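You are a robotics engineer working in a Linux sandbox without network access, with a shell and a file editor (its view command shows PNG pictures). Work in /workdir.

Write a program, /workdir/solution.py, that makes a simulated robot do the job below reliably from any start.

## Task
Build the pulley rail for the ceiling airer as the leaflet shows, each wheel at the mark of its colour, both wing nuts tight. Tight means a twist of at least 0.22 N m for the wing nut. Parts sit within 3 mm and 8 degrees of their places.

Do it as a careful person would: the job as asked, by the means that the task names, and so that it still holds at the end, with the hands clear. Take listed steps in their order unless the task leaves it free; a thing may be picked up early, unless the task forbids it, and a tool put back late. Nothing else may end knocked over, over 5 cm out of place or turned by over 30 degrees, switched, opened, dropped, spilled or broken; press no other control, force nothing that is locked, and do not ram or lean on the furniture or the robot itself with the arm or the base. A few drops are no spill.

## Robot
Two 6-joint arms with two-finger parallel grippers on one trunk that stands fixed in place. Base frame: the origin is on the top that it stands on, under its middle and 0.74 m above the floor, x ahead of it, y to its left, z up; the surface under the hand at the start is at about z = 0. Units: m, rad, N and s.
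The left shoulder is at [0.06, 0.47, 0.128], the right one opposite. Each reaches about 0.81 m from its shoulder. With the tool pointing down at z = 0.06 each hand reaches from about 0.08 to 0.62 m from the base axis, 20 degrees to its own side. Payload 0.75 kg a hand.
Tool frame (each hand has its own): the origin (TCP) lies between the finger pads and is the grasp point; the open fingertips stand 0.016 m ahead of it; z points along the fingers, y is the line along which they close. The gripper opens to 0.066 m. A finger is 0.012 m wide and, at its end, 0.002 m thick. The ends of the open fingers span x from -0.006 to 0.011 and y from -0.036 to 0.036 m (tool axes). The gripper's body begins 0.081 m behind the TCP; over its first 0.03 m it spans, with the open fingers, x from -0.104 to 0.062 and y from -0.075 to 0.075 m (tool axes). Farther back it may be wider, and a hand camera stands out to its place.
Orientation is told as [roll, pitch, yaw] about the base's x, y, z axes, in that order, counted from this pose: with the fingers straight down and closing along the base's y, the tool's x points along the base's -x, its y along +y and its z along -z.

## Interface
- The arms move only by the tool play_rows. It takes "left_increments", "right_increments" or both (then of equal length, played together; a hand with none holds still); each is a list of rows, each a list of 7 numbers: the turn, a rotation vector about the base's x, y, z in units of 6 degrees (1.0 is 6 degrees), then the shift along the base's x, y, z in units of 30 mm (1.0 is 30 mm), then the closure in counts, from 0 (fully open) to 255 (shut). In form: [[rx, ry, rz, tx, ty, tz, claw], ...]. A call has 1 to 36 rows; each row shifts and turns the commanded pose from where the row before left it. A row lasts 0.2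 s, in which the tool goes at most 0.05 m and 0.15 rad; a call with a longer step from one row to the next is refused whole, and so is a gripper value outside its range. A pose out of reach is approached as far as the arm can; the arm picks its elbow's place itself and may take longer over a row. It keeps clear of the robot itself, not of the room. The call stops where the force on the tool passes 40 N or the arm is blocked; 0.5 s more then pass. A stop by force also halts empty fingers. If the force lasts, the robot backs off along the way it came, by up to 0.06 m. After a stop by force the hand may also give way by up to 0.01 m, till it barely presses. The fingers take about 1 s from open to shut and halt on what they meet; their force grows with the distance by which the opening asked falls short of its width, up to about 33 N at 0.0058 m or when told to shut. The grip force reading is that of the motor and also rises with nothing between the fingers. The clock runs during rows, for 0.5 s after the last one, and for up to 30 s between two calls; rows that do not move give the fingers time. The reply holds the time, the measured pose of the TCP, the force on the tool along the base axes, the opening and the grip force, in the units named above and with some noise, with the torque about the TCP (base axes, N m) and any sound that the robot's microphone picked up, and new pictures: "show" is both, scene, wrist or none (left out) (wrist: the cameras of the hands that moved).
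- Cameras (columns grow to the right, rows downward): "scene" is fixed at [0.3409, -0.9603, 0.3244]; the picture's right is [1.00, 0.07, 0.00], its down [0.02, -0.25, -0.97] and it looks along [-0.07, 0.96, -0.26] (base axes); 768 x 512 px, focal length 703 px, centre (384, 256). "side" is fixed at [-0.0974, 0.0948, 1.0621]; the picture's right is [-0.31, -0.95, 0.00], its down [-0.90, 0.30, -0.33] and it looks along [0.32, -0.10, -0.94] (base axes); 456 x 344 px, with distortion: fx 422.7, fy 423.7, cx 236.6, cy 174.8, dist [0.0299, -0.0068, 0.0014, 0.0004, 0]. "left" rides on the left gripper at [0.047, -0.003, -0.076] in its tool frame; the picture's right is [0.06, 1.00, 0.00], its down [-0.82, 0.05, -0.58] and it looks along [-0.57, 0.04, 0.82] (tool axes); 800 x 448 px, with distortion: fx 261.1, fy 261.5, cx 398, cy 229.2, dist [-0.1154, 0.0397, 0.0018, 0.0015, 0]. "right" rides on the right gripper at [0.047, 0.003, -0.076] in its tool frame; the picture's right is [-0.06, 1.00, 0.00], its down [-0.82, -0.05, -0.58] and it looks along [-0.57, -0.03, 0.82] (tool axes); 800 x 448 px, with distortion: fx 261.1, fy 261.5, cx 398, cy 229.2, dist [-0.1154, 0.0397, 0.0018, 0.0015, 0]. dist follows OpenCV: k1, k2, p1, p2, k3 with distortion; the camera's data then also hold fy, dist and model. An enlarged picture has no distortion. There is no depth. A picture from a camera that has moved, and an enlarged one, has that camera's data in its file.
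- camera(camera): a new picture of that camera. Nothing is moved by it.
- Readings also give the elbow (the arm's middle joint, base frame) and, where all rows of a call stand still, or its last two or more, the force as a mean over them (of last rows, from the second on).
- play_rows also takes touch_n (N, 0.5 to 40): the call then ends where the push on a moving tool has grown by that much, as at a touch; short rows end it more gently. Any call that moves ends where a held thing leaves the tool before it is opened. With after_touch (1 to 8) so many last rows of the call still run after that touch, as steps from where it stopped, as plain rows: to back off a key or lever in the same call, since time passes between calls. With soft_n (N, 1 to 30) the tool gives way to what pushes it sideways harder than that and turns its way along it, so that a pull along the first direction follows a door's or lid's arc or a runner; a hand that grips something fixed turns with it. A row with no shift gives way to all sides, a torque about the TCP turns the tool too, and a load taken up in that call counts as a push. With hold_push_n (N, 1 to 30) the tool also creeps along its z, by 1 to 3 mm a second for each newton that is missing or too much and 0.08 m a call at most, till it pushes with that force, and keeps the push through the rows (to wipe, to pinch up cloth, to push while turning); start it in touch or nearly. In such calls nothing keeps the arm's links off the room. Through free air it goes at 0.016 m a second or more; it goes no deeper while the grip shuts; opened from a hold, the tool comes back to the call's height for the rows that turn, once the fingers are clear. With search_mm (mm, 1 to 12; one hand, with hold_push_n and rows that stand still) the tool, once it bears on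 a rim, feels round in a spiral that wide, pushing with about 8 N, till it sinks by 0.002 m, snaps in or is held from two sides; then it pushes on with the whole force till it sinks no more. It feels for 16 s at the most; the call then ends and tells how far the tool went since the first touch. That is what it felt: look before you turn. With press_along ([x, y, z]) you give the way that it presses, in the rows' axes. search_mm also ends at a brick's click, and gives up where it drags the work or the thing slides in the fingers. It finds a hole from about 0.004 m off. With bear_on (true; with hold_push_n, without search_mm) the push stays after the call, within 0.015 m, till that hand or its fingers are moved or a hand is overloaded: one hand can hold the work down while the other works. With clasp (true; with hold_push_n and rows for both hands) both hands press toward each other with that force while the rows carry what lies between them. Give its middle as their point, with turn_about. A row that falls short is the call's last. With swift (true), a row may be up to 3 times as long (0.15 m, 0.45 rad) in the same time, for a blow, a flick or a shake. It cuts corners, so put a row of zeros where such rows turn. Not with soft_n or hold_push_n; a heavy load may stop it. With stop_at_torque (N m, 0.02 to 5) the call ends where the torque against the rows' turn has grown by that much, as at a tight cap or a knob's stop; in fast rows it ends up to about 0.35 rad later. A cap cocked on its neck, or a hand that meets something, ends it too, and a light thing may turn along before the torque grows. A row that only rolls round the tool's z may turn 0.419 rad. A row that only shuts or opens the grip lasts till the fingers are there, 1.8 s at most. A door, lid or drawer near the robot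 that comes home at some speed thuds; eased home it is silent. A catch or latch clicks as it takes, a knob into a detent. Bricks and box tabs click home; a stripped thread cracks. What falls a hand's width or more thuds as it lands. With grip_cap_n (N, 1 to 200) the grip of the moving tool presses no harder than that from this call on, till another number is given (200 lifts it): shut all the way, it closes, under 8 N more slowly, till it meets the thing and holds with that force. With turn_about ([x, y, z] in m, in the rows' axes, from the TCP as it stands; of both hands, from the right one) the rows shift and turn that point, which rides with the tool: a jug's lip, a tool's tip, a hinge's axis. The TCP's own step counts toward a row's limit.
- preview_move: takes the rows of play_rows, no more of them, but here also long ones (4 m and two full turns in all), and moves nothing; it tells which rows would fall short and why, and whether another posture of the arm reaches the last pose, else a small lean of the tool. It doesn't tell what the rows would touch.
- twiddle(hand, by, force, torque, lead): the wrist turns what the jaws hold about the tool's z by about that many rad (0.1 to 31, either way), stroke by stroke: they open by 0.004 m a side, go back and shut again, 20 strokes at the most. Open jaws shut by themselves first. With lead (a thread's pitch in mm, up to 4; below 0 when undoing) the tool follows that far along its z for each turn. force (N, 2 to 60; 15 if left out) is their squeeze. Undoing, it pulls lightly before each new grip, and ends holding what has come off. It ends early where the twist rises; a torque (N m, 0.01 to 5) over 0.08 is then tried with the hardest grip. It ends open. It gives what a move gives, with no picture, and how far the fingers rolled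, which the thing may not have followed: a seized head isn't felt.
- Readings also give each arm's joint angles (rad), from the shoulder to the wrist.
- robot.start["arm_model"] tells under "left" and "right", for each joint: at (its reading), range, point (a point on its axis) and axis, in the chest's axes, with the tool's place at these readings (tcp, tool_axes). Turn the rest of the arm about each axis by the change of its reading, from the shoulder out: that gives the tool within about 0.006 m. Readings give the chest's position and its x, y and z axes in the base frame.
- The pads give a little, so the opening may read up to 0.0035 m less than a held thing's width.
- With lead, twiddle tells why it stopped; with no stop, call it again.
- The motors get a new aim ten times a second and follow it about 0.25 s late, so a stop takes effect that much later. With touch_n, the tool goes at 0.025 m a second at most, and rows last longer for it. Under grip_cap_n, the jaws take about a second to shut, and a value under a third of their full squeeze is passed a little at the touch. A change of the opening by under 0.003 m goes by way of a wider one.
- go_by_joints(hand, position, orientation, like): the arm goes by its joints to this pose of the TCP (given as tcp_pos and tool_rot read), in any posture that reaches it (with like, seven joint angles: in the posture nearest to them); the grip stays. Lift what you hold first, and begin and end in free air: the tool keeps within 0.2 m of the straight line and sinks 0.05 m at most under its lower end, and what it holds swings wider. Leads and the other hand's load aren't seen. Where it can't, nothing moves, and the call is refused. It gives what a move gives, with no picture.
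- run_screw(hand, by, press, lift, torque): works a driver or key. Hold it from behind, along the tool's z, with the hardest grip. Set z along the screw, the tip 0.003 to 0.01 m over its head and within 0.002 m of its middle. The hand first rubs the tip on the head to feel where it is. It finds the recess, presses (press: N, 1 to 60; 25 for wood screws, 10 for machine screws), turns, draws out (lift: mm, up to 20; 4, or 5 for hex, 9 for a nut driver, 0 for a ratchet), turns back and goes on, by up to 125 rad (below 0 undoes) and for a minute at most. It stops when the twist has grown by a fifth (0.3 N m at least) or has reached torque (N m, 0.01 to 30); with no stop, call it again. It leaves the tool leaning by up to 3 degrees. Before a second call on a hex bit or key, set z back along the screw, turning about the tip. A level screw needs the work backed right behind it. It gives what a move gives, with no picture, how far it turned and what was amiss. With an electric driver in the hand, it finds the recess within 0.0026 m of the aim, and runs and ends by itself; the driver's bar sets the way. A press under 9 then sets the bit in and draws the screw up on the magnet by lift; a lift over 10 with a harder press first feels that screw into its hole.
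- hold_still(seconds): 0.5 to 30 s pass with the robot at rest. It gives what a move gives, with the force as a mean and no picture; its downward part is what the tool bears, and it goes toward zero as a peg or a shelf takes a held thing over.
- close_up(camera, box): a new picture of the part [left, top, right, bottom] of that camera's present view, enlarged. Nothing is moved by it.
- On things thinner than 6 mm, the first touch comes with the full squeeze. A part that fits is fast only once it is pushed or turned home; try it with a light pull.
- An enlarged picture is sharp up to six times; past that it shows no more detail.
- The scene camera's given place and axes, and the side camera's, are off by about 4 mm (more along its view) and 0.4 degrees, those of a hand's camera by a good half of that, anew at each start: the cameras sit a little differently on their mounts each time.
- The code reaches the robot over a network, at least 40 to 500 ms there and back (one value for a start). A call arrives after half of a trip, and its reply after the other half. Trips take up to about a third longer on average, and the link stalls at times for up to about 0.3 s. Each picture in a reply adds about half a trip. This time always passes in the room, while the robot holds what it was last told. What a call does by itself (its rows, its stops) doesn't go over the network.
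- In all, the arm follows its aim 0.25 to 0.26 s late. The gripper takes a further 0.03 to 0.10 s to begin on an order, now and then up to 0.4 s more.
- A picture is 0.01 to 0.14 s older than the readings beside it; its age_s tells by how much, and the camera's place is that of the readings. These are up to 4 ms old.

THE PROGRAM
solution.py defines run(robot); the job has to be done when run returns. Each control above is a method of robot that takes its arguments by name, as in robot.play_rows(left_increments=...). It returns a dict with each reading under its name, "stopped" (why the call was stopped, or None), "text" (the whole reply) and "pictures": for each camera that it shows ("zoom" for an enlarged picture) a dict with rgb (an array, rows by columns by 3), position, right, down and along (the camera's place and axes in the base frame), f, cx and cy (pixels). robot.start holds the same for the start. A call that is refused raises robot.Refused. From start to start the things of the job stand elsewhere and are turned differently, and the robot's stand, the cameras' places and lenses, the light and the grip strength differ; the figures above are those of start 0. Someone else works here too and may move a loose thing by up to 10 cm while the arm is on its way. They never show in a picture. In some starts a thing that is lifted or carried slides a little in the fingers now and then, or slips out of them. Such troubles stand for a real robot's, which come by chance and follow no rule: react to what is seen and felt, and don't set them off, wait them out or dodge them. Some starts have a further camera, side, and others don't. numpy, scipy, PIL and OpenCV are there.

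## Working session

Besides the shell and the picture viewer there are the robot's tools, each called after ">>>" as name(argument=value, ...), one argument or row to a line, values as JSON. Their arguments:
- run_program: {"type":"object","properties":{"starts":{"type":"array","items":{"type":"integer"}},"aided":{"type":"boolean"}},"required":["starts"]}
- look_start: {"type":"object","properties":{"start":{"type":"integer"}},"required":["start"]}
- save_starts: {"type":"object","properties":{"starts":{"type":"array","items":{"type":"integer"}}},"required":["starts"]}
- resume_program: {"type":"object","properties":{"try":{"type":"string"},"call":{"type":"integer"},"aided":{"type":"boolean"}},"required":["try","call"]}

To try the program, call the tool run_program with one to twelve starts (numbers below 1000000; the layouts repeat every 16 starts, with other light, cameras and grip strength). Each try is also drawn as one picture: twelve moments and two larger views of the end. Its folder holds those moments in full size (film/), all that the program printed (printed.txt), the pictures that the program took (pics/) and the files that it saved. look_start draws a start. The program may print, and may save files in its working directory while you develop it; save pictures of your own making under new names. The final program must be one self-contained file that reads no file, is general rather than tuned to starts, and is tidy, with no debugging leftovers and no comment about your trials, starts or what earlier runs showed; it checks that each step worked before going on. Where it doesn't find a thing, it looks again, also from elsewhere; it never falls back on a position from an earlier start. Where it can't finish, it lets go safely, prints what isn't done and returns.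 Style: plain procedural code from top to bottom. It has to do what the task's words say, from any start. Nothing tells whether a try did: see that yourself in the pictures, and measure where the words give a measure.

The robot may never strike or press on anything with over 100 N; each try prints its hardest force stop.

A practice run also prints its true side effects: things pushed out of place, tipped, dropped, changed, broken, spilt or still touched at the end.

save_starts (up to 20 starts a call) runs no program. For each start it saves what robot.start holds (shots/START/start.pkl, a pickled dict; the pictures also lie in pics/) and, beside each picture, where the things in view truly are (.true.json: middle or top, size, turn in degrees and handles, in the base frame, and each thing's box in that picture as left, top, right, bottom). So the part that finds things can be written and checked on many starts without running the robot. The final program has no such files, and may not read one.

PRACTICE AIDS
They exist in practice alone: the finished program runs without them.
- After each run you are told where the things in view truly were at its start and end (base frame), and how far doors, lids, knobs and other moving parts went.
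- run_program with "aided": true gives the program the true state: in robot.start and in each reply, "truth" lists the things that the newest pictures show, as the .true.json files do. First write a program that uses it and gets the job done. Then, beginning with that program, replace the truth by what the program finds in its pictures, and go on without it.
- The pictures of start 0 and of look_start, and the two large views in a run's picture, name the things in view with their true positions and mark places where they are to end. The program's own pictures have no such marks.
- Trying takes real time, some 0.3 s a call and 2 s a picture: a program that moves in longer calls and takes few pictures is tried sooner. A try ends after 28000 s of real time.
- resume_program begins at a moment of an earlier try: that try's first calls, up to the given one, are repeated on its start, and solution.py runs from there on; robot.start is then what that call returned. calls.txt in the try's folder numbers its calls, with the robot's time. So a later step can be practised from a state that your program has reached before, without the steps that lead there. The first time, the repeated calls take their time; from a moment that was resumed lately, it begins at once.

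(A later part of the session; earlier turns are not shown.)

View /workdir/runs/014_start4/film.png

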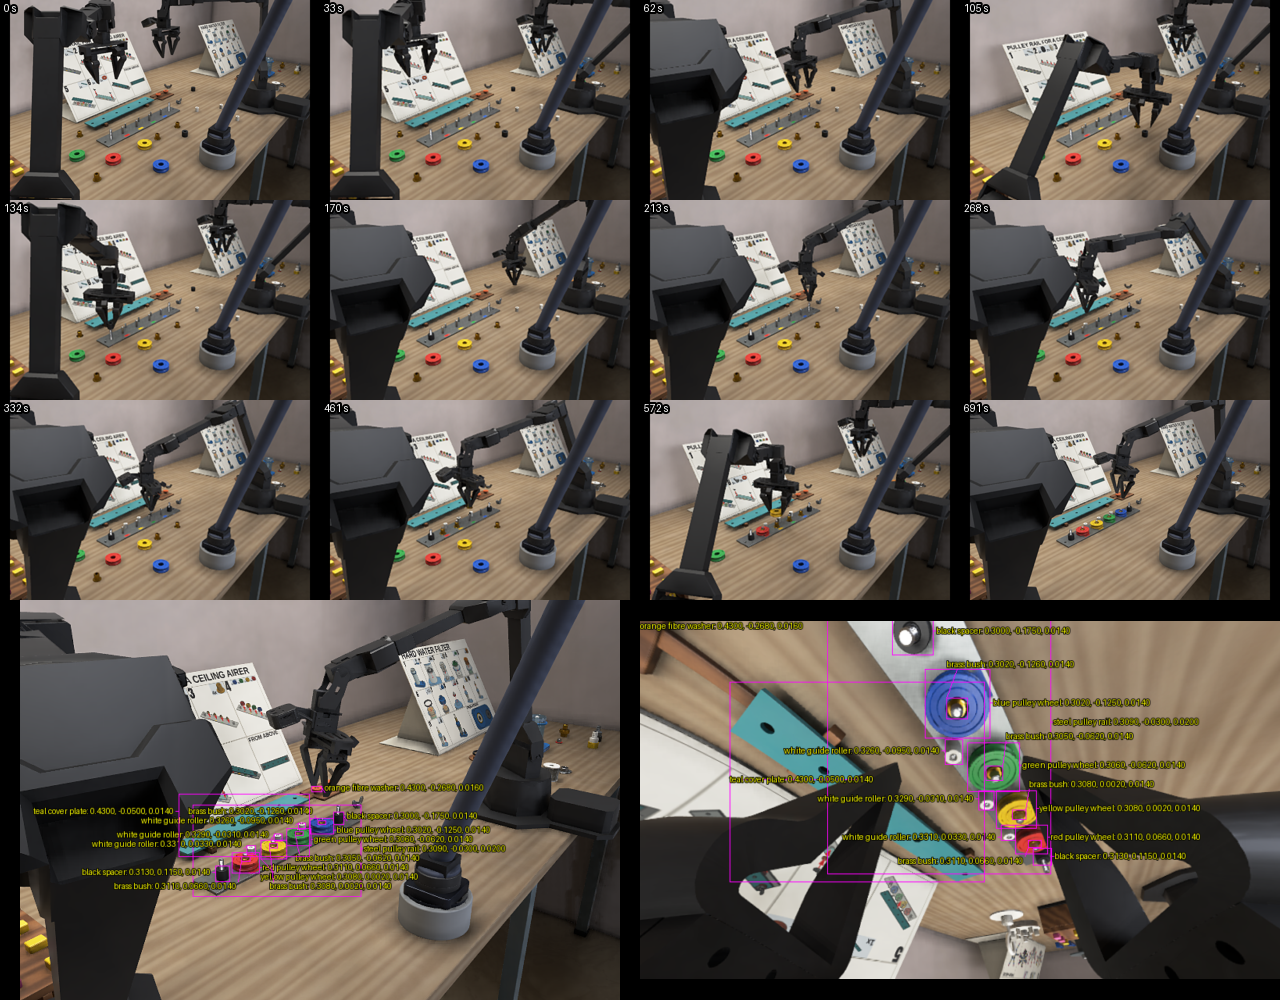

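```bash
cd /workdir && ls && wc -l src/* && cat build.sh rec.py && cat src/a_head.py src/b_geom.py src/c_arm.py
```

```text
__pycache__
ba.py
base.py
build.sh
dev.py
ed.py
exp.py
exp_survey.py
fit0.py
jl.py
k.py
lay.py
lg.py
matplotlib_free.py
mont.py
pics
rec.py
runs
shots
solution.py
src
start0
t1.py
t10.py
t11.py
t12.py
t13.py
t14.py
t15.py
t16.py
t17.py
t18.py
t2.py
t20.py
t21.py
t22.py
t3.py
t4.py
t5.py
t6.py
t7.py
t8.py
t9.py
tmp
v.py
x1.py
x2.py
   61 src/a_head.py
   73 src/b_geom.py
   78 src/c_arm.py
  152 src/d_fit.py
   94 src/e_shapes.py
  137 src/f_move.py
   75 src/g_calib.py
  114 src/h_see.py
   97 src/i_world.py
  184 src/j_plan.py
  158 src/k_look.py
  151 src/l_steps.py
   48 src/z_run.py
 1422 total
#!/bin/bash
cd /workdir
cat src/[a-y]_*.py rec.py src/z_run.py $1 > solution.py
python3 -m py_compile solution.py

import pickle, time
LOG=[]
def slim(r):
    return {k:({c:{a:b for a,b in p.items() if a!='rgb'} for c,p in v.items()} if k=='pictures' else v) for k,v in r.items()}
class Rec:
    def __init__(s,robot): s.r=robot; s.start=robot.start; s.Refused=robot.Refused; s.last=robot.start; LOG.append(('start',{},slim(robot.start),0)); s.f=open('log.pkl','wb'); pickle.dump(LOG[0],s.f)
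    def __getattr__(s,name):
        f=getattr(s.r,name)
        def g(**k):
            t=time.time(); r=f(**k)
            LOG.append((name,k,slim(r),time.time()-t))
            if 'left_tcp_pos' in r: s.last=r
            pickle.dump(LOG[-1],s.f); s.f.flush()
            return r
        return g
def checkpoint(job,number):
    pickle.dump(({k:v for k,v in job.items() if k!='robot'},len(LOG)-1),open('ck%02d.pkl'%number,'wb'))
    say(job,'step',number)
def resume(robot,path):
    job,c=pickle.load(open('/workdir/runs/'+path,'rb'))
    job['robot']=Rec(robot); job['trace']=[]
    for h,a in job['arms'].items(): a['errors']=job['state'][SLOTS[h]]
    return job
"""Builds the pulley rail of the ceiling airer."""
import re
from functools import partial
from itertools import permutations

import cv2
import numpy as np
from scipy.optimize import nnls
from scipy.spatial.transform import Rotation

cv2.setNumThreads(1)

# The rail's own frame: x along it, the marks on the -y side, origin on the table amid the axles.
RAIL_TOP, STUD_TOP, AXLE_TOP, PIN_TOP = 0.005, 0.0406, 0.030, 0.0217
STUDS = [(-0.145, 0.0), (0.145, 0.0)]
AXLES = [(-0.096, 0.0), (-0.032, 0.0), (0.032, 0.0), (0.096, 0.0)]
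PINS = [(-0.064, 0.022), (0.0, 0.022), (0.064, 0.022)]
PLATE_THICK, PLATE_HOLE = 0.004, 0.0047
PARTS = {
    'spacer': dict(radius=0.010, height=0.018, bore=0.00435, chamfer=0.0008),
    'roller': dict(radius=0.007, height=0.017, bore=0.00285, chamfer=0.0008),
    'bush': dict(radius=0.007, height=0.018, bore=0.0043),
    'wheel': dict(radius=0.022, height=0.014, bore=0.0073, chamfer=0.0008),
    'washer': dict(radius=0.012, height=0.004, bore=0.00435, chamfer=0.00055),
    'nut': dict(radius=0.019, height=0.020, bore=0.004),
}
FAINT_EDGE = 0.12
UPPER_ARM, ARM_BEND, FOREARM, HAND = 0.30594, 0.1974, 0.300, 0.1998
TURN_UNIT, SHIFT_UNIT, FULL_GAP = np.radians(6), 0.03, 0.066
# For each joint: how far friction lets it trail, and how far before its goal it is stopped for the last approach.
FRICTION = np.array([0.006, 0.012, 0.007, 0.003, 0.005, 0.005])
SHORT_OF = np.array([0.006, 0, 0, 0, 0, 0.012])
# A fingertip in the tool's frame, y counted from its pad: near corner, outer corner, a point up its back,
# far corner, a point up its far edge.
FINGER = np.array([[8.6, 0, 14.4], [8.6, 1.6, 14.4], [11.04, 7.43, 1.66], [-0.9, -0.25, 13.4], [-16.6, 4.16, -31.8]]) / 1000
PLATE_REST = 0.012
COLOURS = ('red', 'yellow', 'green', 'blue')
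# How a thing shows from above, as mean and spread: width, length (mm, less what a slanting view adds),
# fill of its box, brightness, redness, yellowness.
LOOKS = {
    'red': ((48, 3), (47, 4), (0.79, 0.06), (-0.3, 0.3), (0.58, 0.25), (-0.09, 0.1)),
    'yellow': ((48, 3), (47, 4), (0.79, 0.06), (-0.05, 0.3), (-0.02, 0.08), (0.58, 0.28)),
    'green': ((48, 3), (47, 4), (0.79, 0.06), (-0.3, 0.3), (-0.62, 0.22), (0.27, 0.18)),
    'blue': ((48, 3), (47, 4), (0.79, 0.06), (-0.15, 0.3), (-0.35, 0.16), (-0.52, 0.2)),
    'bush': ((22, 3), (22, 5), (0.75, 0.07), (-0.5, 0.4), (0.11, 0.1), (0.5, 0.22)),
    'roller': ((13.5, 2.5), (11, 6), (0.77, 0.1), (0.15, 0.3), (-0.09, 0.04), (-0.11, 0.05)),
    'spacer': ((21, 2), (22, 4), (0.8, 0.05), (-0.82, 0.2), (-0.09, 0.04), (-0.13, 0.04)),
    'nut': ((19, 4.5), (32, 7), (0.6, 0.07), (-0.35, 0.2), (-0.08, 0.04), (-0.1, 0.04)),
    'washer': ((24.5, 2.5), (20, 5), (0.72, 0.1), (-0.1, 0.25), (0.41, 0.1), (0.14, 0.08)),
}
MAP_CORNER, MAP_CELL, MAP_SIZE = np.array([-0.1, -0.8]), 0.005, (180, 300)
PAD = np.array([0.0035, 0, 0.009])
GRIP_HEIGHT = {'spacer': 0.012, 'roller': 0.0115, 'bush': 0.012, 'wheel': 0.0085, 'washer': 0.0055, 'nut': 0.0072,
               'plate': 0.0035}
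GRIP_WIDTH = {'spacer': 0.020, 'roller': 0.014, 'bush': 0.014, 'wheel': 0.044, 'washer': 0.024, 'nut': 0.015,
              'plate': 0.052}
TRAVEL_HEIGHT, PEG_HEIGHT = 0.085, 0.014


class Setback(Exception):
    """A step that did not work."""

# ---------------------------------------------------------------- poses and cameras

def pose(turn=(0, 0, 0), shift=(0, 0, 0)):
    T = np.eye(4)
    T[:3, :3] = Rotation.from_rotvec(np.asarray(turn, float)).as_matrix()
    T[:3, 3] = shift
    return T


def inv(T):
    out = np.eye(4)
    out[:3, :3] = T[:3, :3].T
    out[:3, 3] = -T[:3, :3].T @ T[:3, 3]
    return out


def apply(T, points):
    return np.asarray(points, float) @ T[:3, :3].T + T[:3, 3]


def rotvec(T):
    return Rotation.from_matrix(T[:3, :3]).as_rotvec()


def step_between(A, B):
    """Turn and shift, in A's axes, that lead from pose A to pose B."""
    D = inv(A) @ B
    return np.r_[rotvec(D), D[:3, 3]]


def stepped(T, x):
    return T @ pose(x[:3], x[3:6])


def wrap(angle, period=2 * np.pi):
    return (angle + period / 2) % period - period / 2


def camera_pose(pic):
    u, _, v = np.linalg.svd(np.array([pic['right'], pic['down'], pic['along']], float).T)
    T = pose(shift=pic['position'])
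    T[:3, :3] = u @ v
    return T


def distort(pic, x, y):
    k1, k2, p1, p2, k3 = pic['dist']
    r = x * x + y * y
    s = 1 + r * (k1 + r * (k2 + r * k3))
    return x * s + 2 * p1 * x * y + p2 * (r + 2 * x * x), y * s + p1 * (r + 2 * y * y) + 2 * p2 * x * y


def project(pic, points):
    """Pixel places of points given in the camera's axes."""
    z = np.maximum(points[..., 2], 1e-3)
    x, y = np.clip(points[..., 0] / z, -4, 4), np.clip(points[..., 1] / z, -4, 4)
    if 'dist' in pic:
        x, y = distort(pic, x, y)
    return np.stack([pic['f'] * x + pic['cx'] - 0.5, pic.get('fy', pic['f']) * y + pic['cy'] - 0.5], -1)


def rays(pic, pixels):
    """Directions, in the camera's axes, that pixels look along."""
    pixels = np.asarray(pixels, float)
    xd = (pixels[..., 0] + 0.5 - pic['cx']) / pic['f']
    yd = (pixels[..., 1] + 0.5 - pic['cy']) / pic.get('fy', pic['f'])
    x, y = xd, yd
    if 'dist' in pic:
        for _ in range(25):
            u, v = distort(pic, x, y)
            x, y = x + 0.6 * (xd - u), y + 0.6 * (yd - v)
    return np.stack([x, y, np.ones_like(x)], -1)

# ---------------------------------------------------------------- the arms' geometry
# Joint angles are counted alike for both arms: waist, shoulder, elbow, forearm roll, wrist, tool roll.

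def tool_pose(reading, hand):
    T = pose(shift=reading[hand + '_tcp_pos'])
    T[:3, :3] = Rotation.from_euler('xyz', reading[hand + '_tool_rot']).as_matrix() @ np.diag([-1.0, 1.0, -1.0])
    return T


def about(axis, angle):
    c, s = np.cos(angle), np.sin(angle)
    i, j = (axis + 1) % 3, (axis + 2) % 3
    T = np.eye(4)
    T[i, i], T[i, j], T[j, i], T[j, j] = c, -s, s, c
    return T


def hand_pose(place, yaw, tilt=0.0):
    """The tool pointing down at a place; a tilt above 0 points it ahead, the way the camera looks."""
    T = about(2, yaw) @ about(1, np.pi - tilt)
    T[:3, 3] = place
    return T


def forward(arm, q):
    T = about(2, q[0]) @ about(1, q[1])
    elbow = arm['shoulder'] + T[:3, :3] @ (UPPER_ARM * np.array([np.sin(ARM_BEND), 0, np.cos(ARM_BEND)]))
    T = T @ about(1, q[2])
    wrist = elbow + FOREARM * T[:3, 2]
    T = T @ about(2, q[3]) @ about(1, q[4]) @ about(2, q[5])
    T[:3, 3] = wrist + HAND * T[:3, 2]
    return T


def joints(arm, T):
    """The joint angles, elbow up, that bring the tool to a pose or as near as they can."""
    w = T[:3, 3] - HAND * T[:3, 2] - arm['shoulder']
    waist, lean = np.arctan2(w[1], w[0]), np.arctan2(np.hypot(w[0], w[1]), w[2])
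    d = min(np.linalg.norm(w), UPPER_ARM + FOREARM - 1e-6)
    upper = lean - np.arccos((UPPER_ARM ** 2 + d * d - FOREARM ** 2) / (2 * UPPER_ARM * d))
    fore = lean + np.arccos((FOREARM ** 2 + d * d - UPPER_ARM ** 2) / (2 * FOREARM * d))
    M = (about(2, waist) @ about(1, fore))[:3, :3].T @ T[:3, :3]
    return np.array([waist, upper - ARM_BEND, fore - upper + ARM_BEND, np.arctan2(M[1, 2], M[0, 2]),
                     np.arccos(np.clip(M[2, 2], -1, 1)), np.arctan2(M[2, 1], -M[2, 0])])


# An arm's errors: six joint offsets, the shift of its base, the turn and the shift of its camera on the tool.

def true_tool(arm, read, errors=None):
    errors = arm['errors'] if errors is None else errors
    return pose(shift=errors[6:9]) @ forward(arm, joints(arm, read) + errors[:6])


def as_read(arm, T):
    """What the readings show when the tool truly stands at T."""
    return forward(arm, joints(arm, pose(shift=-arm['errors'][6:9]) @ T) - arm['errors'][:6])


def true_mount(arm, errors=None):
    errors = arm['errors'] if errors is None else errors
    return pose(errors[9:12], errors[12:15]) @ arm['mount']


def true_camera(arm, pic, errors=None):
    return true_tool(arm, camera_pose(pic) @ inv(arm['mount']), errors) @ true_mount(arm, errors)


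def where(arm):
    return true_tool(arm, arm['read'])


def make_arm(start, hand):
    read = tool_pose(start, hand)
    return dict(hand=hand, side=1 if hand == 'left' else -1, read=read, aim=read, sag=np.zeros(6), claw=0.0,
                gap=start[hand + '_finger_gap'], errors=np.zeros(15), holds=None,
                shoulder=np.add(start['chest position'], start['arm_model'][hand]['point'][1]),
                lens=start['pictures'][hand], mount=inv(read) @ camera_pose(start['pictures'][hand]))
```

```bash
cd /workdir && cat src/d_fit.py src/e_shapes.py src/f_move.py
```

```text
# ---------------------------------------------------------------- fitting outlines to pictures
# An outline is an array of edge samples: point (3), direction of the edge (3), weight.

def line(a, b, n, weight=1.0):
    a, b = np.array(a, float), np.array(b, float)
    along = (np.arange(n)[:, None] + 0.5) / n
    return np.c_[a + (b - a) * along, np.tile((b - a) / np.linalg.norm(b - a), (n, 1)), np.full(n, weight)]


def arc(centre, radius, n, middle=0.0, half=np.pi, weight=1.0):
    a = middle + half * (2 * (np.arange(n) + 0.5) / n - 1)
    c, s, zero = np.cos(a), np.sin(a), np.zeros(n)
    return np.c_[np.add(centre, radius * np.c_[c, s, zero]), -s, c, zero, zero + weight]


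def flanks(x, y, radius, z0, z1, eye, n, weight=1.0):
    """The two straight silhouette lines of an upright cylinder."""
    toward = np.arctan2(eye[1] - y, eye[0] - x)
    half = np.arccos(radius / max(np.hypot(eye[0] - x, eye[1] - y), radius))
    feet = [(x + radius * np.cos(a), y + radius * np.sin(a)) for a in (toward - half, toward + half)]
    return np.vstack([line((*foot, z0), (*foot, z1), n, weight) for foot in feet])


def unhidden(samples, eye, cylinders):
    """The samples that no upright cylinder (x, y, radius, z0, z1) hides from the eye."""
    keep = np.ones(len(samples), bool)
    d = eye - samples[:, :3]
    flat = np.maximum((d[:, :2] ** 2).sum(1), 1e-12)
    for x, y, radius, z0, z1 in cylinders:
        t0, t1 = (np.clip((z - samples[:, 2]) / np.maximum(d[:, 2], 1e-6), 0, 1) for z in (z0, z1))
        q = samples[:, :2] - (x, y)
        t = np.clip(-(q * d[:, :2]).sum(1) / flat, t0, t1)
        keep &= (t1 <= t0 + 1e-4) | (np.linalg.norm(q + t[:, None] * d[:, :2], axis=1) > radius)
    return samples[keep]


def softened(pic):
    """Brightness and two colour differences, on a scale where grain is about even."""
    if 'soft' not in pic:
        root = np.sqrt(pic['rgb'].astype(np.float32) + 4)
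        mix = np.array([[1 / 3, 1 / 3, 1 / 3], [0.9, 0, -0.9], [-0.5, 1, -0.5]], np.float32)
        pic['soft'] = cv2.GaussianBlur(cv2.transform(root, mix), (0, 0), 0.7 if 'dist' in pic else 1.0)
    return pic['soft']


def in_picture(pic, T, samples, blind):
    """The samples that are in sight, with their pixel places and edge normals."""
    points = apply(T, samples[:, :3])
    uv = project(pic, points)
    rows, cols = pic['rgb'].shape[:2]
    ok = (points[:, 2] > 0.02) & (uv.min(1) > 3) & (uv[:, 0] < cols - 4) & (uv[:, 1] < rows - 4)
    if blind is not None:
        ok[ok] = ~blind[uv[ok, 1].round().astype(int), uv[ok, 0].round().astype(int)]
    samples, uv = samples[ok], uv[ok]
    t = project(pic, apply(T, samples[:, :3] + 1e-5 * samples[:, 3:6])) - uv
    t /= np.linalg.norm(t, axis=1)[:, None] + 1e-12
    return samples, uv, np.c_[-t[:, 1], t[:, 0]]


def nearest_edges(pic, uv, normals, reach):
    """For each sample, how far along its normal the likeliest edge lies, and that edge's strength."""
    s = np.arange(-np.ceil(reach) - 1, np.ceil(reach) + 1.01, 0.5)
    profile = 0
    for aside in (-1.5, 0, 1.5):
        q = (uv + aside * normals[:, ::-1] * (1, -1))[:, None] + s[None, :, None] * normals[:, None]
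        q = q.astype(np.float32)
        profile = profile + cv2.remap(softened(pic), q[..., 0], q[..., 1], cv2.INTER_LINEAR,
                                      borderMode=cv2.BORDER_REPLICATE) / 3
    slope = np.linalg.norm(profile[:, 2:] - profile[:, :-2], axis=2)
    left, mid, right = slope[:, :-2], slope[:, 1:-1], slope[:, 2:]
    s = s[2:-2]
    merit = ((mid >= left) & (mid > right)) * mid ** 0.7 * np.exp(-0.5 * (s / (0.8 * reach)) ** 2)
    i, k = np.arange(len(uv)), merit.argmax(1)
    a, b, c = left[i, k], mid[i, k], right[i, k]
    offset = s[k] + np.clip(0.25 * (a - c) / np.minimum(a - 2 * b + c, -1e-9), -0.5, 0.5)
    return offset, np.where(merit[i, k] > 0, b, 0.0)


def refine(pic, outline, T, prior, sigma, reaches, blind=None):
    """Pulls a pose (thing in camera) onto the picture's edges.

    Returns the pose, the share of the outline that lies on edges, and the fit's information matrix."""
    information, share = np.zeros((6, 6)), 0.0
    spring = np.diag(1 / np.asarray(sigma, float) ** 2)
    for reach in reaches:
        samples, uv, normals = in_picture(pic, T, outline(inv(T)[:3, 3]), blind)
        if len(samples) < 12:
            return T, 0.0, np.zeros((6, 6))
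        offset, strength = nearest_edges(pic, uv, normals, reach)
        J = np.stack([((project(pic, apply(stepped(T, d), samples[:, :3])) - uv) * normals).sum(1) * 1e6
                      for d in np.eye(6) * 1e-6], 1)
        trust = samples[:, 6] * strength ** 2 / (strength ** 2 + FAINT_EDGE ** 2)
        scale = max(reach / 3, 0.6)
        x = np.zeros(6)
        for _ in range(4):
            w = trust / (1 + ((offset - J @ x) / scale) ** 2) / (2 * scale) ** 2
            information = J.T @ (w[:, None] * J)
            x = np.linalg.solve(information + spring, J.T @ (w * offset) - spring @ step_between(prior, T))
        T = stepped(T, x)
        share = (trust * np.exp(-0.5 * ((offset - J @ x) / 0.9) ** 2)).sum() / samples[:, 6].sum()
    return T, share, information


def edge_maps(pic, shrink):
    """Edge strength in eight directions, on a coarser grid."""
    if ('maps', shrink) not in pic:
        small = cv2.resize(softened(pic), None, fx=1 / shrink, fy=1 / shrink, interpolation=cv2.INTER_AREA)
        gx, gy = (cv2.Sobel(small, cv2.CV_32F, a, b) / 8 for a, b in ((1, 0), (0, 1)))
        xx, xy, yy = (gx * gx).sum(2), (gx * gy).sum(2), (gy * gy).sum(2)
        strength = np.sqrt(xx + yy)
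        strength /= strength + 0.25
        angle = np.arctan2(2 * xy, xx - yy)
        maps = [strength * np.maximum(np.cos(angle - k * np.pi / 4), 0) ** 2 for k in range(8)]
        pic['maps', shrink] = [cv2.GaussianBlur(m.astype(np.float32), (0, 0), 0.7) for m in maps]
    return pic['maps', shrink]


def best_shifts(pic, outline, guesses, span, blind=None, keep=3):
    """Slides each guessed pose up to span (m) across the view and returns the best matches."""
    found = []
    for T in guesses:
        samples, uv, normals = in_picture(pic, T, outline(inv(T)[:3, 3]), blind)
        if len(samples) < 12:
            continue
        middle = apply(T, samples[:, :3]).mean(0)
        shrink = 1 if pic['f'] / middle[2] < 3000 else 2 if pic['f'] / middle[2] < 9000 else 3
        n = int(span * pic['f'] / middle[2] / shrink) + 2
        maps = [cv2.copyMakeBorder(m, n, n + 1, n, n + 1, cv2.BORDER_CONSTANT) for m in edge_maps(pic, shrink)]
        bins = np.round(np.arctan2(normals[:, 1], normals[:, 0]) / (np.pi / 8)).astype(int) % 8
        cells = np.round((uv + 0.5) / shrink - 0.5).astype(int)
        score = np.zeros((2 * n + 1, 2 * n + 1), np.float32)
        for (u, v), k, w in zip(cells, bins, samples[:, 6].astype(np.float32)):
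            score += w * maps[k][v:v + 2 * n + 1, u:u + 2 * n + 1]
        v, u = np.unravel_index(score.argmax(), score.shape)
        moved = rays(pic, project(pic, middle) + shrink * np.array([u - n, v - n])) * middle[2]
        found.append((score.max() / samples[:, 6].sum(), pose(shift=moved - middle) @ T))
    return [T for _, T in sorted(found, key=lambda item: -item[0])[:keep]]


def locate(pic, outline, guess, sigma, span, depth, blind=None, turns=((0, 0, 0),), reaches=(5, 4, 3, 2, 2)):
    """Finds a thing within span (m) across and depth (m) along the line of sight from a guess."""
    sight = guess[:3, 3] / np.linalg.norm(guess[:3, 3])
    count = int(np.ceil(depth / (0.025 * np.linalg.norm(guess[:3, 3]))))
    guesses = [pose(shift=sight * d) @ guess @ pose(turn)
               for d in np.linspace(-depth, depth, 2 * count + 1) for turn in turns]
    best = (guess, 0.0, np.zeros((6, 6)))
    for T in best_shifts(pic, outline, guesses, span, blind):
        fit = refine(pic, outline, T, guess, sigma, reaches, blind)
        if fit[1] > best[1]:
            best = fit
    return best

# ---------------------------------------------------------------- what the parts look like
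# Each outline is given in the part's own frame: origin under its middle, z up.

def round_outline(kind, eye):
    """Edges of a spacer, roller, washer, bush or wheel as seen from the eye."""
    part = PARTS[kind]
    R, H, bore = part['radius'], part['height'], part['bore']
    near = np.arctan2(eye[1], eye[0])
    far = near + np.pi
    if kind == 'bush':
        return np.vstack([
            arc((0, 0, H - 0.001), R, 20, far, 1.0), arc((0, 0, 0.0004), 0.011, 28, near, 1.5),
            flanks(0, 0, R, 0.008, H - 0.001, eye, 5, 0.6), arc((0, 0, H - 0.001), R, 12, near, 1.2, 0.6),
            arc((0, 0, H), R - 0.001, 24, weight=0.3), arc((0, 0, H), bore, 32, weight=0.6),
            arc((0, 0, 0.002), R, 12, near, 1.2, 0.6)])
    edges = [arc((0, 0, H - 0.0004), R, 26, far, 1.45), arc((0, 0, 0.0004), R, 24, near, 1.25),
             arc((0, 0, H), R - 0.0004, 16, near, 1.2, 0.4),
             arc((0, 0, H - part['chamfer']), bore, 24, weight=0.5),
             arc((0, 0, H), bore + part['chamfer'], 24, weight=0.4)]
    if kind == 'wheel':
        edges += [arc((0, 0, H), 0.019, 16, near, 1.45, 0.5), arc((0, 0, H), 0.013, 16, far, 1.45, 0.5)]
    elif kind != 'washer':
        edges += [flanks(0, 0, R, 0.001, H - 0.001, eye, 8)]
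    return np.vstack(edges)


def slab_outline(length, sides, z, eye, counts):
    """The four upper edges of a flat bar; an edge whose side face shows is a less sure one."""
    edges = []
    for s, y in zip((-1, 1), sides):
        edges.append(line((0.002 - length / 2, y, z), (length / 2 - 0.002, y, z), counts[0],
                          0.4 if s * eye[1] > s * y else 1.0))
        edges.append(line((s * length / 2, sides[0] + 0.002, z), (s * length / 2, sides[1] - 0.002, z), counts[1],
                          0.4 if s * eye[0] > length / 2 else 1.0))
    return edges


def rail_outline(eye, fitted=()):
    """Edges of the rail with the parts (kind, x, y, z) that sit on it."""
    edges = slab_outline(0.3596, (-0.02775, 0.0315), RAIL_TOP, eye, (90, 16))
    edges += [arc((s * 0.169, 0, RAIL_TOP), 0.0037, 14) for s in (1, -1)]
    for x, _ in AXLES:
        edges += [line((x - 0.009, y, RAIL_TOP), (x + 0.009, y, RAIL_TOP), 8) for y in (-0.02495, -0.0152)]
        edges += [line((x + s, -0.023, RAIL_TOP), (x + s, -0.017, RAIL_TOP), 5) for s in (-0.011, 0.011)]
    solids = []
    for places, radius, top in ((STUDS, 0.00393, 0.0375), (AXLES, 0.00395, 0.0287), (PINS, 0.00246, 0.0196)):
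        for x, y in places:
            near = np.arctan2(eye[1] - y, eye[0] - x)
            edges += [flanks(x, y, radius, RAIL_TOP + 0.001, top - 0.001, eye, 8, 0.8),
                      arc((x, y, top), radius, 8, near + np.pi, 1.2, 0.7),
                      arc((x, y, RAIL_TOP), radius, 8, near, 1.2, 0.8)]
            solids.append((x, y, radius - 0.0002, RAIL_TOP + 0.0002, top - 0.0002))
    for kind, x, y, z in fitted:
        if kind == 'plate':
            continue
        part = PARTS[kind]
        if kind != 'nut':
            edges.append(round_outline(kind, eye - (x, y, z))[::2] + (x, y, z, 0, 0, 0, 0))
        solids.append((x, y, part['radius'] - 0.0012, z + 0.001, z + part['height'] - 0.0012))
        if kind == 'bush':
            solids.append((x, y, 0.0105, z, z + 0.002))
    return unhidden(np.vstack(edges), eye, solids)


def plate_outline(eye):
    edges = slab_outline(0.32, (-0.026, 0.026), PLATE_THICK, eye, (80, 16))
    edges += [arc((x, 0, PLATE_THICK), PLATE_HOLE, 16) for x, _ in STUDS + AXLES]
    return np.vstack(edges)


def finger_outline(gap):
    """The edges of both fingertips, in the tool's frame."""
    edges = []
    for s in (1, -1):
        near, outer, knuckle, far, root = (FINGER + (0, gap / 2, 0)) * (1, s, 1)
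        edges += [line(near, far, 8), line(outer, knuckle, 24), line(far, root, 24), line(near, outer, 2)]
    return np.vstack(edges)


def behind_fingers(arm, pic, margin=3):
    """The pixels that the gripper hides."""
    blind = np.zeros(pic['rgb'].shape[:2], np.uint8)
    near, outer, knuckle, far, root = FINGER
    knuckle, root = outer + 2.9 * (knuckle - outer), far + 1.7 * (root - far)
    rim = np.array([root + (0, 0.13, 0), root, far, near, outer, knuckle, knuckle + (0, 0.15, 0)])
    for s in (1, -1):
        corners = (rim + (0, pic['gap'] / 2, 0)) * (1, s, 1)
        points = np.vstack([np.linspace(a, b, 12) for a, b in zip(corners, corners[1:])])
        cv2.fillPoly(blind, [project(pic, apply(inv(true_mount(arm)), points)).round().astype(np.int32)], 1)
    if pic.get('load') is not None:
        points = apply(inv(true_mount(arm)), pic['load'])
        cv2.fillConvexPoly(blind, cv2.convexHull(project(pic, points[points[:, 2] > 0.015]).astype(np.int32)), 1)
    return cv2.dilate(blind, np.ones((2 * margin + 1,) * 2, np.uint8)) > 0

# ---------------------------------------------------------------- moving
# 'aim' is the commanded pose, 'sag' how far the joints' commands lie from their readings, friction aside.

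def take_readings(job, reply):
    for hand, arm in job['arms'].items():
        arm['read'], arm['gap'] = tool_pose(reply, hand), reply[hand + '_finger_gap']


def aim_after_stop(arm, before, after, why):
    if 'measured' in why:
        return arm['read']
    shift, turn = (after - before)[:3, 3], rotvec(after @ inv(before))
    aim = after.copy()
    if turn @ turn > 1e-6:
        aim[:3, :3] = (pose(turn * (turn @ rotvec(arm['read'] @ inv(after))) / (turn @ turn)) @ after)[:3, :3]
    if shift @ shift > 1e-10:
        aim[:3, 3] += shift * (shift @ (arm['read'] - after)[:3, 3]) / (shift @ shift)
    return aim


def rows_of(chain, claw):
    return [np.r_[rotvec(b @ inv(a)) / TURN_UNIT, (b - a)[:3, 3] / SHIFT_UNIT, claw].tolist()
            for a, b in zip(chain, chain[1:])]


def play(job, arm, aims, **options):
    """Commands one pose a row, and returns the last reply."""
    for first in range(0, len(aims), 36):
        chain = [arm['aim']] + aims[first:first + 36]
        rows = rows_of(chain, arm['claw'])
        reply = job['robot'].play_rows(**{arm['hand'] + '_increments': rows}, **options)
        take_readings(job, reply)
        arm['aim'] = chain[-1]
        if reply['stopped']:
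            row = re.search(r'row (\d+)', reply['stopped'])
            k = min(int(row.group(1)), len(rows)) if row else len(rows)
            arm['aim'] = aim_after_stop(arm, chain[k - 1], chain[k], reply['stopped'])
            break
    return reply


def between(arm, A, B, step=0.04, least=1):
    """Poses on a straight line from A to B, turning the way that the joints allow."""
    qa, qb = joints(arm, A), joints(arm, B)
    n = max(least, int(np.ceil(np.linalg.norm((B - A)[:3, 3]) / step)))
    while True:
        poses = [forward(arm, qa + (qb - qa) * k / n) for k in range(1, n)] + [B]
        for k, T in enumerate(poses[:-1], 1):
            T[:3, 3] = (A + (B - A) * k / n)[:3, 3]
        if all(np.linalg.norm(rotvec(b @ inv(a))) < 0.14 for a, b in zip([A] + poses, poses)):
            return poses
        n += 1 + n // 8


def aim_for(arm, T, offset=0.0):
    return forward(arm, joints(arm, as_read(arm, T)) + arm['sag'] + offset)


def route(arm, aims, step=0.04):
    return [T for a, b in zip([arm['aim']] + aims, aims) for T in between(arm, a, b, step)]


def move(job, arm, poses, rest=0, **options):
    aims = route(arm, [aim_for(arm, T) for T in poses])
    return play(job, arm, aims + aims[-1:] * rest, **options)


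def raised(T, height):
    return pose(shift=(0, 0, height)) @ T


def arrive(job, arm, poses):
    """Follows poses so that at the last one every joint comes from the side that it keeps while the tool goes down."""
    sides = np.where(joints(arm, raised(poses[-1], -0.02)) > joints(arm, poses[-1]), 1, -1)
    sides[:2] = -sides[3], 1
    wound, end = (aim_for(arm, poses[-1], sides * (k * FRICTION - SHORT_OF)) for k in (-2.5, 1))
    aims = route(arm, [aim_for(arm, T) for T in poses[:-1]] + [wound])
    if play(job, arm, aims + [wound] * 2 + between(arm, wound, end, least=5) + [end])['stopped']:
        raise Setback('the %s arm was stopped on its way' % arm['hand'])
    arm['sides'], arm['sag'] = sides, joints(arm, end) - joints(arm, arm['read']) - sides * FRICTION


def off_goal(T, goal, hold, lever):
    """How far a tool at T leaves a part from its goal; height and lean count little, yaw as at the end of a lever."""
    return np.r_[(goal - T @ hold)[:3, 3] * (1, 1, 0.2), rotvec(goal @ inv(T @ hold)) * (0.03, 0.03, lever)]


def lower(job, arm, hold, goal, lever=0.01, step=0.004, **options):
    """Brings a part's place in the tool down to a goal, no joint turning back; tells whether it met something."""
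    start, change = joints(arm, arm['read']), np.zeros(6)
    for _ in range(3):
        misses = np.stack([off_goal(true_tool(arm, forward(arm, start + arm['sides'] * (change + d))), goal, hold, lever)
                           for d in np.vstack([np.zeros(6), np.eye(6) * 1e-5])], 1)
        J = (misses[:, :1] - misses[:, 1:]) * 1e5
        change = nnls(J, misses[:, 0] + J @ change)[0]
    end = forward(arm, joints(arm, arm['aim']) + arm['sides'] * change)
    aims = between(arm, arm['aim'], end, step, 3)
    return bool(play(job, arm, aims + [end], **options)['stopped'])


def settle(job, arm, hold, goal, tolerance, lever=0.01):
    """Comes down in short steps until a part's place in the tool is right over a goal, and near it."""
    for attempt in range(4):
        if attempt:
            arrive(job, arm, [raised(goal, 0.014) @ inv(hold)])
        for height in (0.007, 0.0035, 0.002, 0.001):
            if lower(job, arm, hold, raised(goal, height), lever, touch_n=8):
                job['trace'].append('touched')  #D
                rise(job, arm, 0.02)
                break
            miss = off_goal(where(arm), goal, hold, lever)
            size, lean = np.linalg.norm(miss[[0, 1, 5]]), np.linalg.norm(miss[3:5]) / 0.03
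            job['trace'].append('%.1f/%.0f/%.1f' % (size * 1e3, -miss[2] * 5e3, np.degrees(lean)))  #D
            if lean > 0.025 or miss[2] > 0.0002:
                break
            if height < 0.005 and size < tolerance * (1 + 0.3 * attempt):
                return True
        job['trace'].append('|')  #D
    return False


def rise(job, arm, height):
    return play(job, arm, between(arm, arm['aim'], raised(arm['aim'], height), 0.01))


def set_gap(job, arm, gap, **options):
    arm['claw'] = float(np.clip(255 * (1 - gap / FULL_GAP), 0, 255))
    return play(job, arm, [arm['aim']], **options)


def rebase(job, arm, T):
    """Goes to a pose by the joints, so that the commanded pose is known exactly."""
    angles = Rotation.from_matrix(T[:3, :3] @ np.diag([-1.0, 1.0, -1.0])).as_euler('xyz')
    take_readings(job, job['robot'].go_by_joints(hand=arm['hand'], position=T[:3, 3].tolist(),
                                                 orientation=angles.tolist()))
    arm['aim'] = T
```

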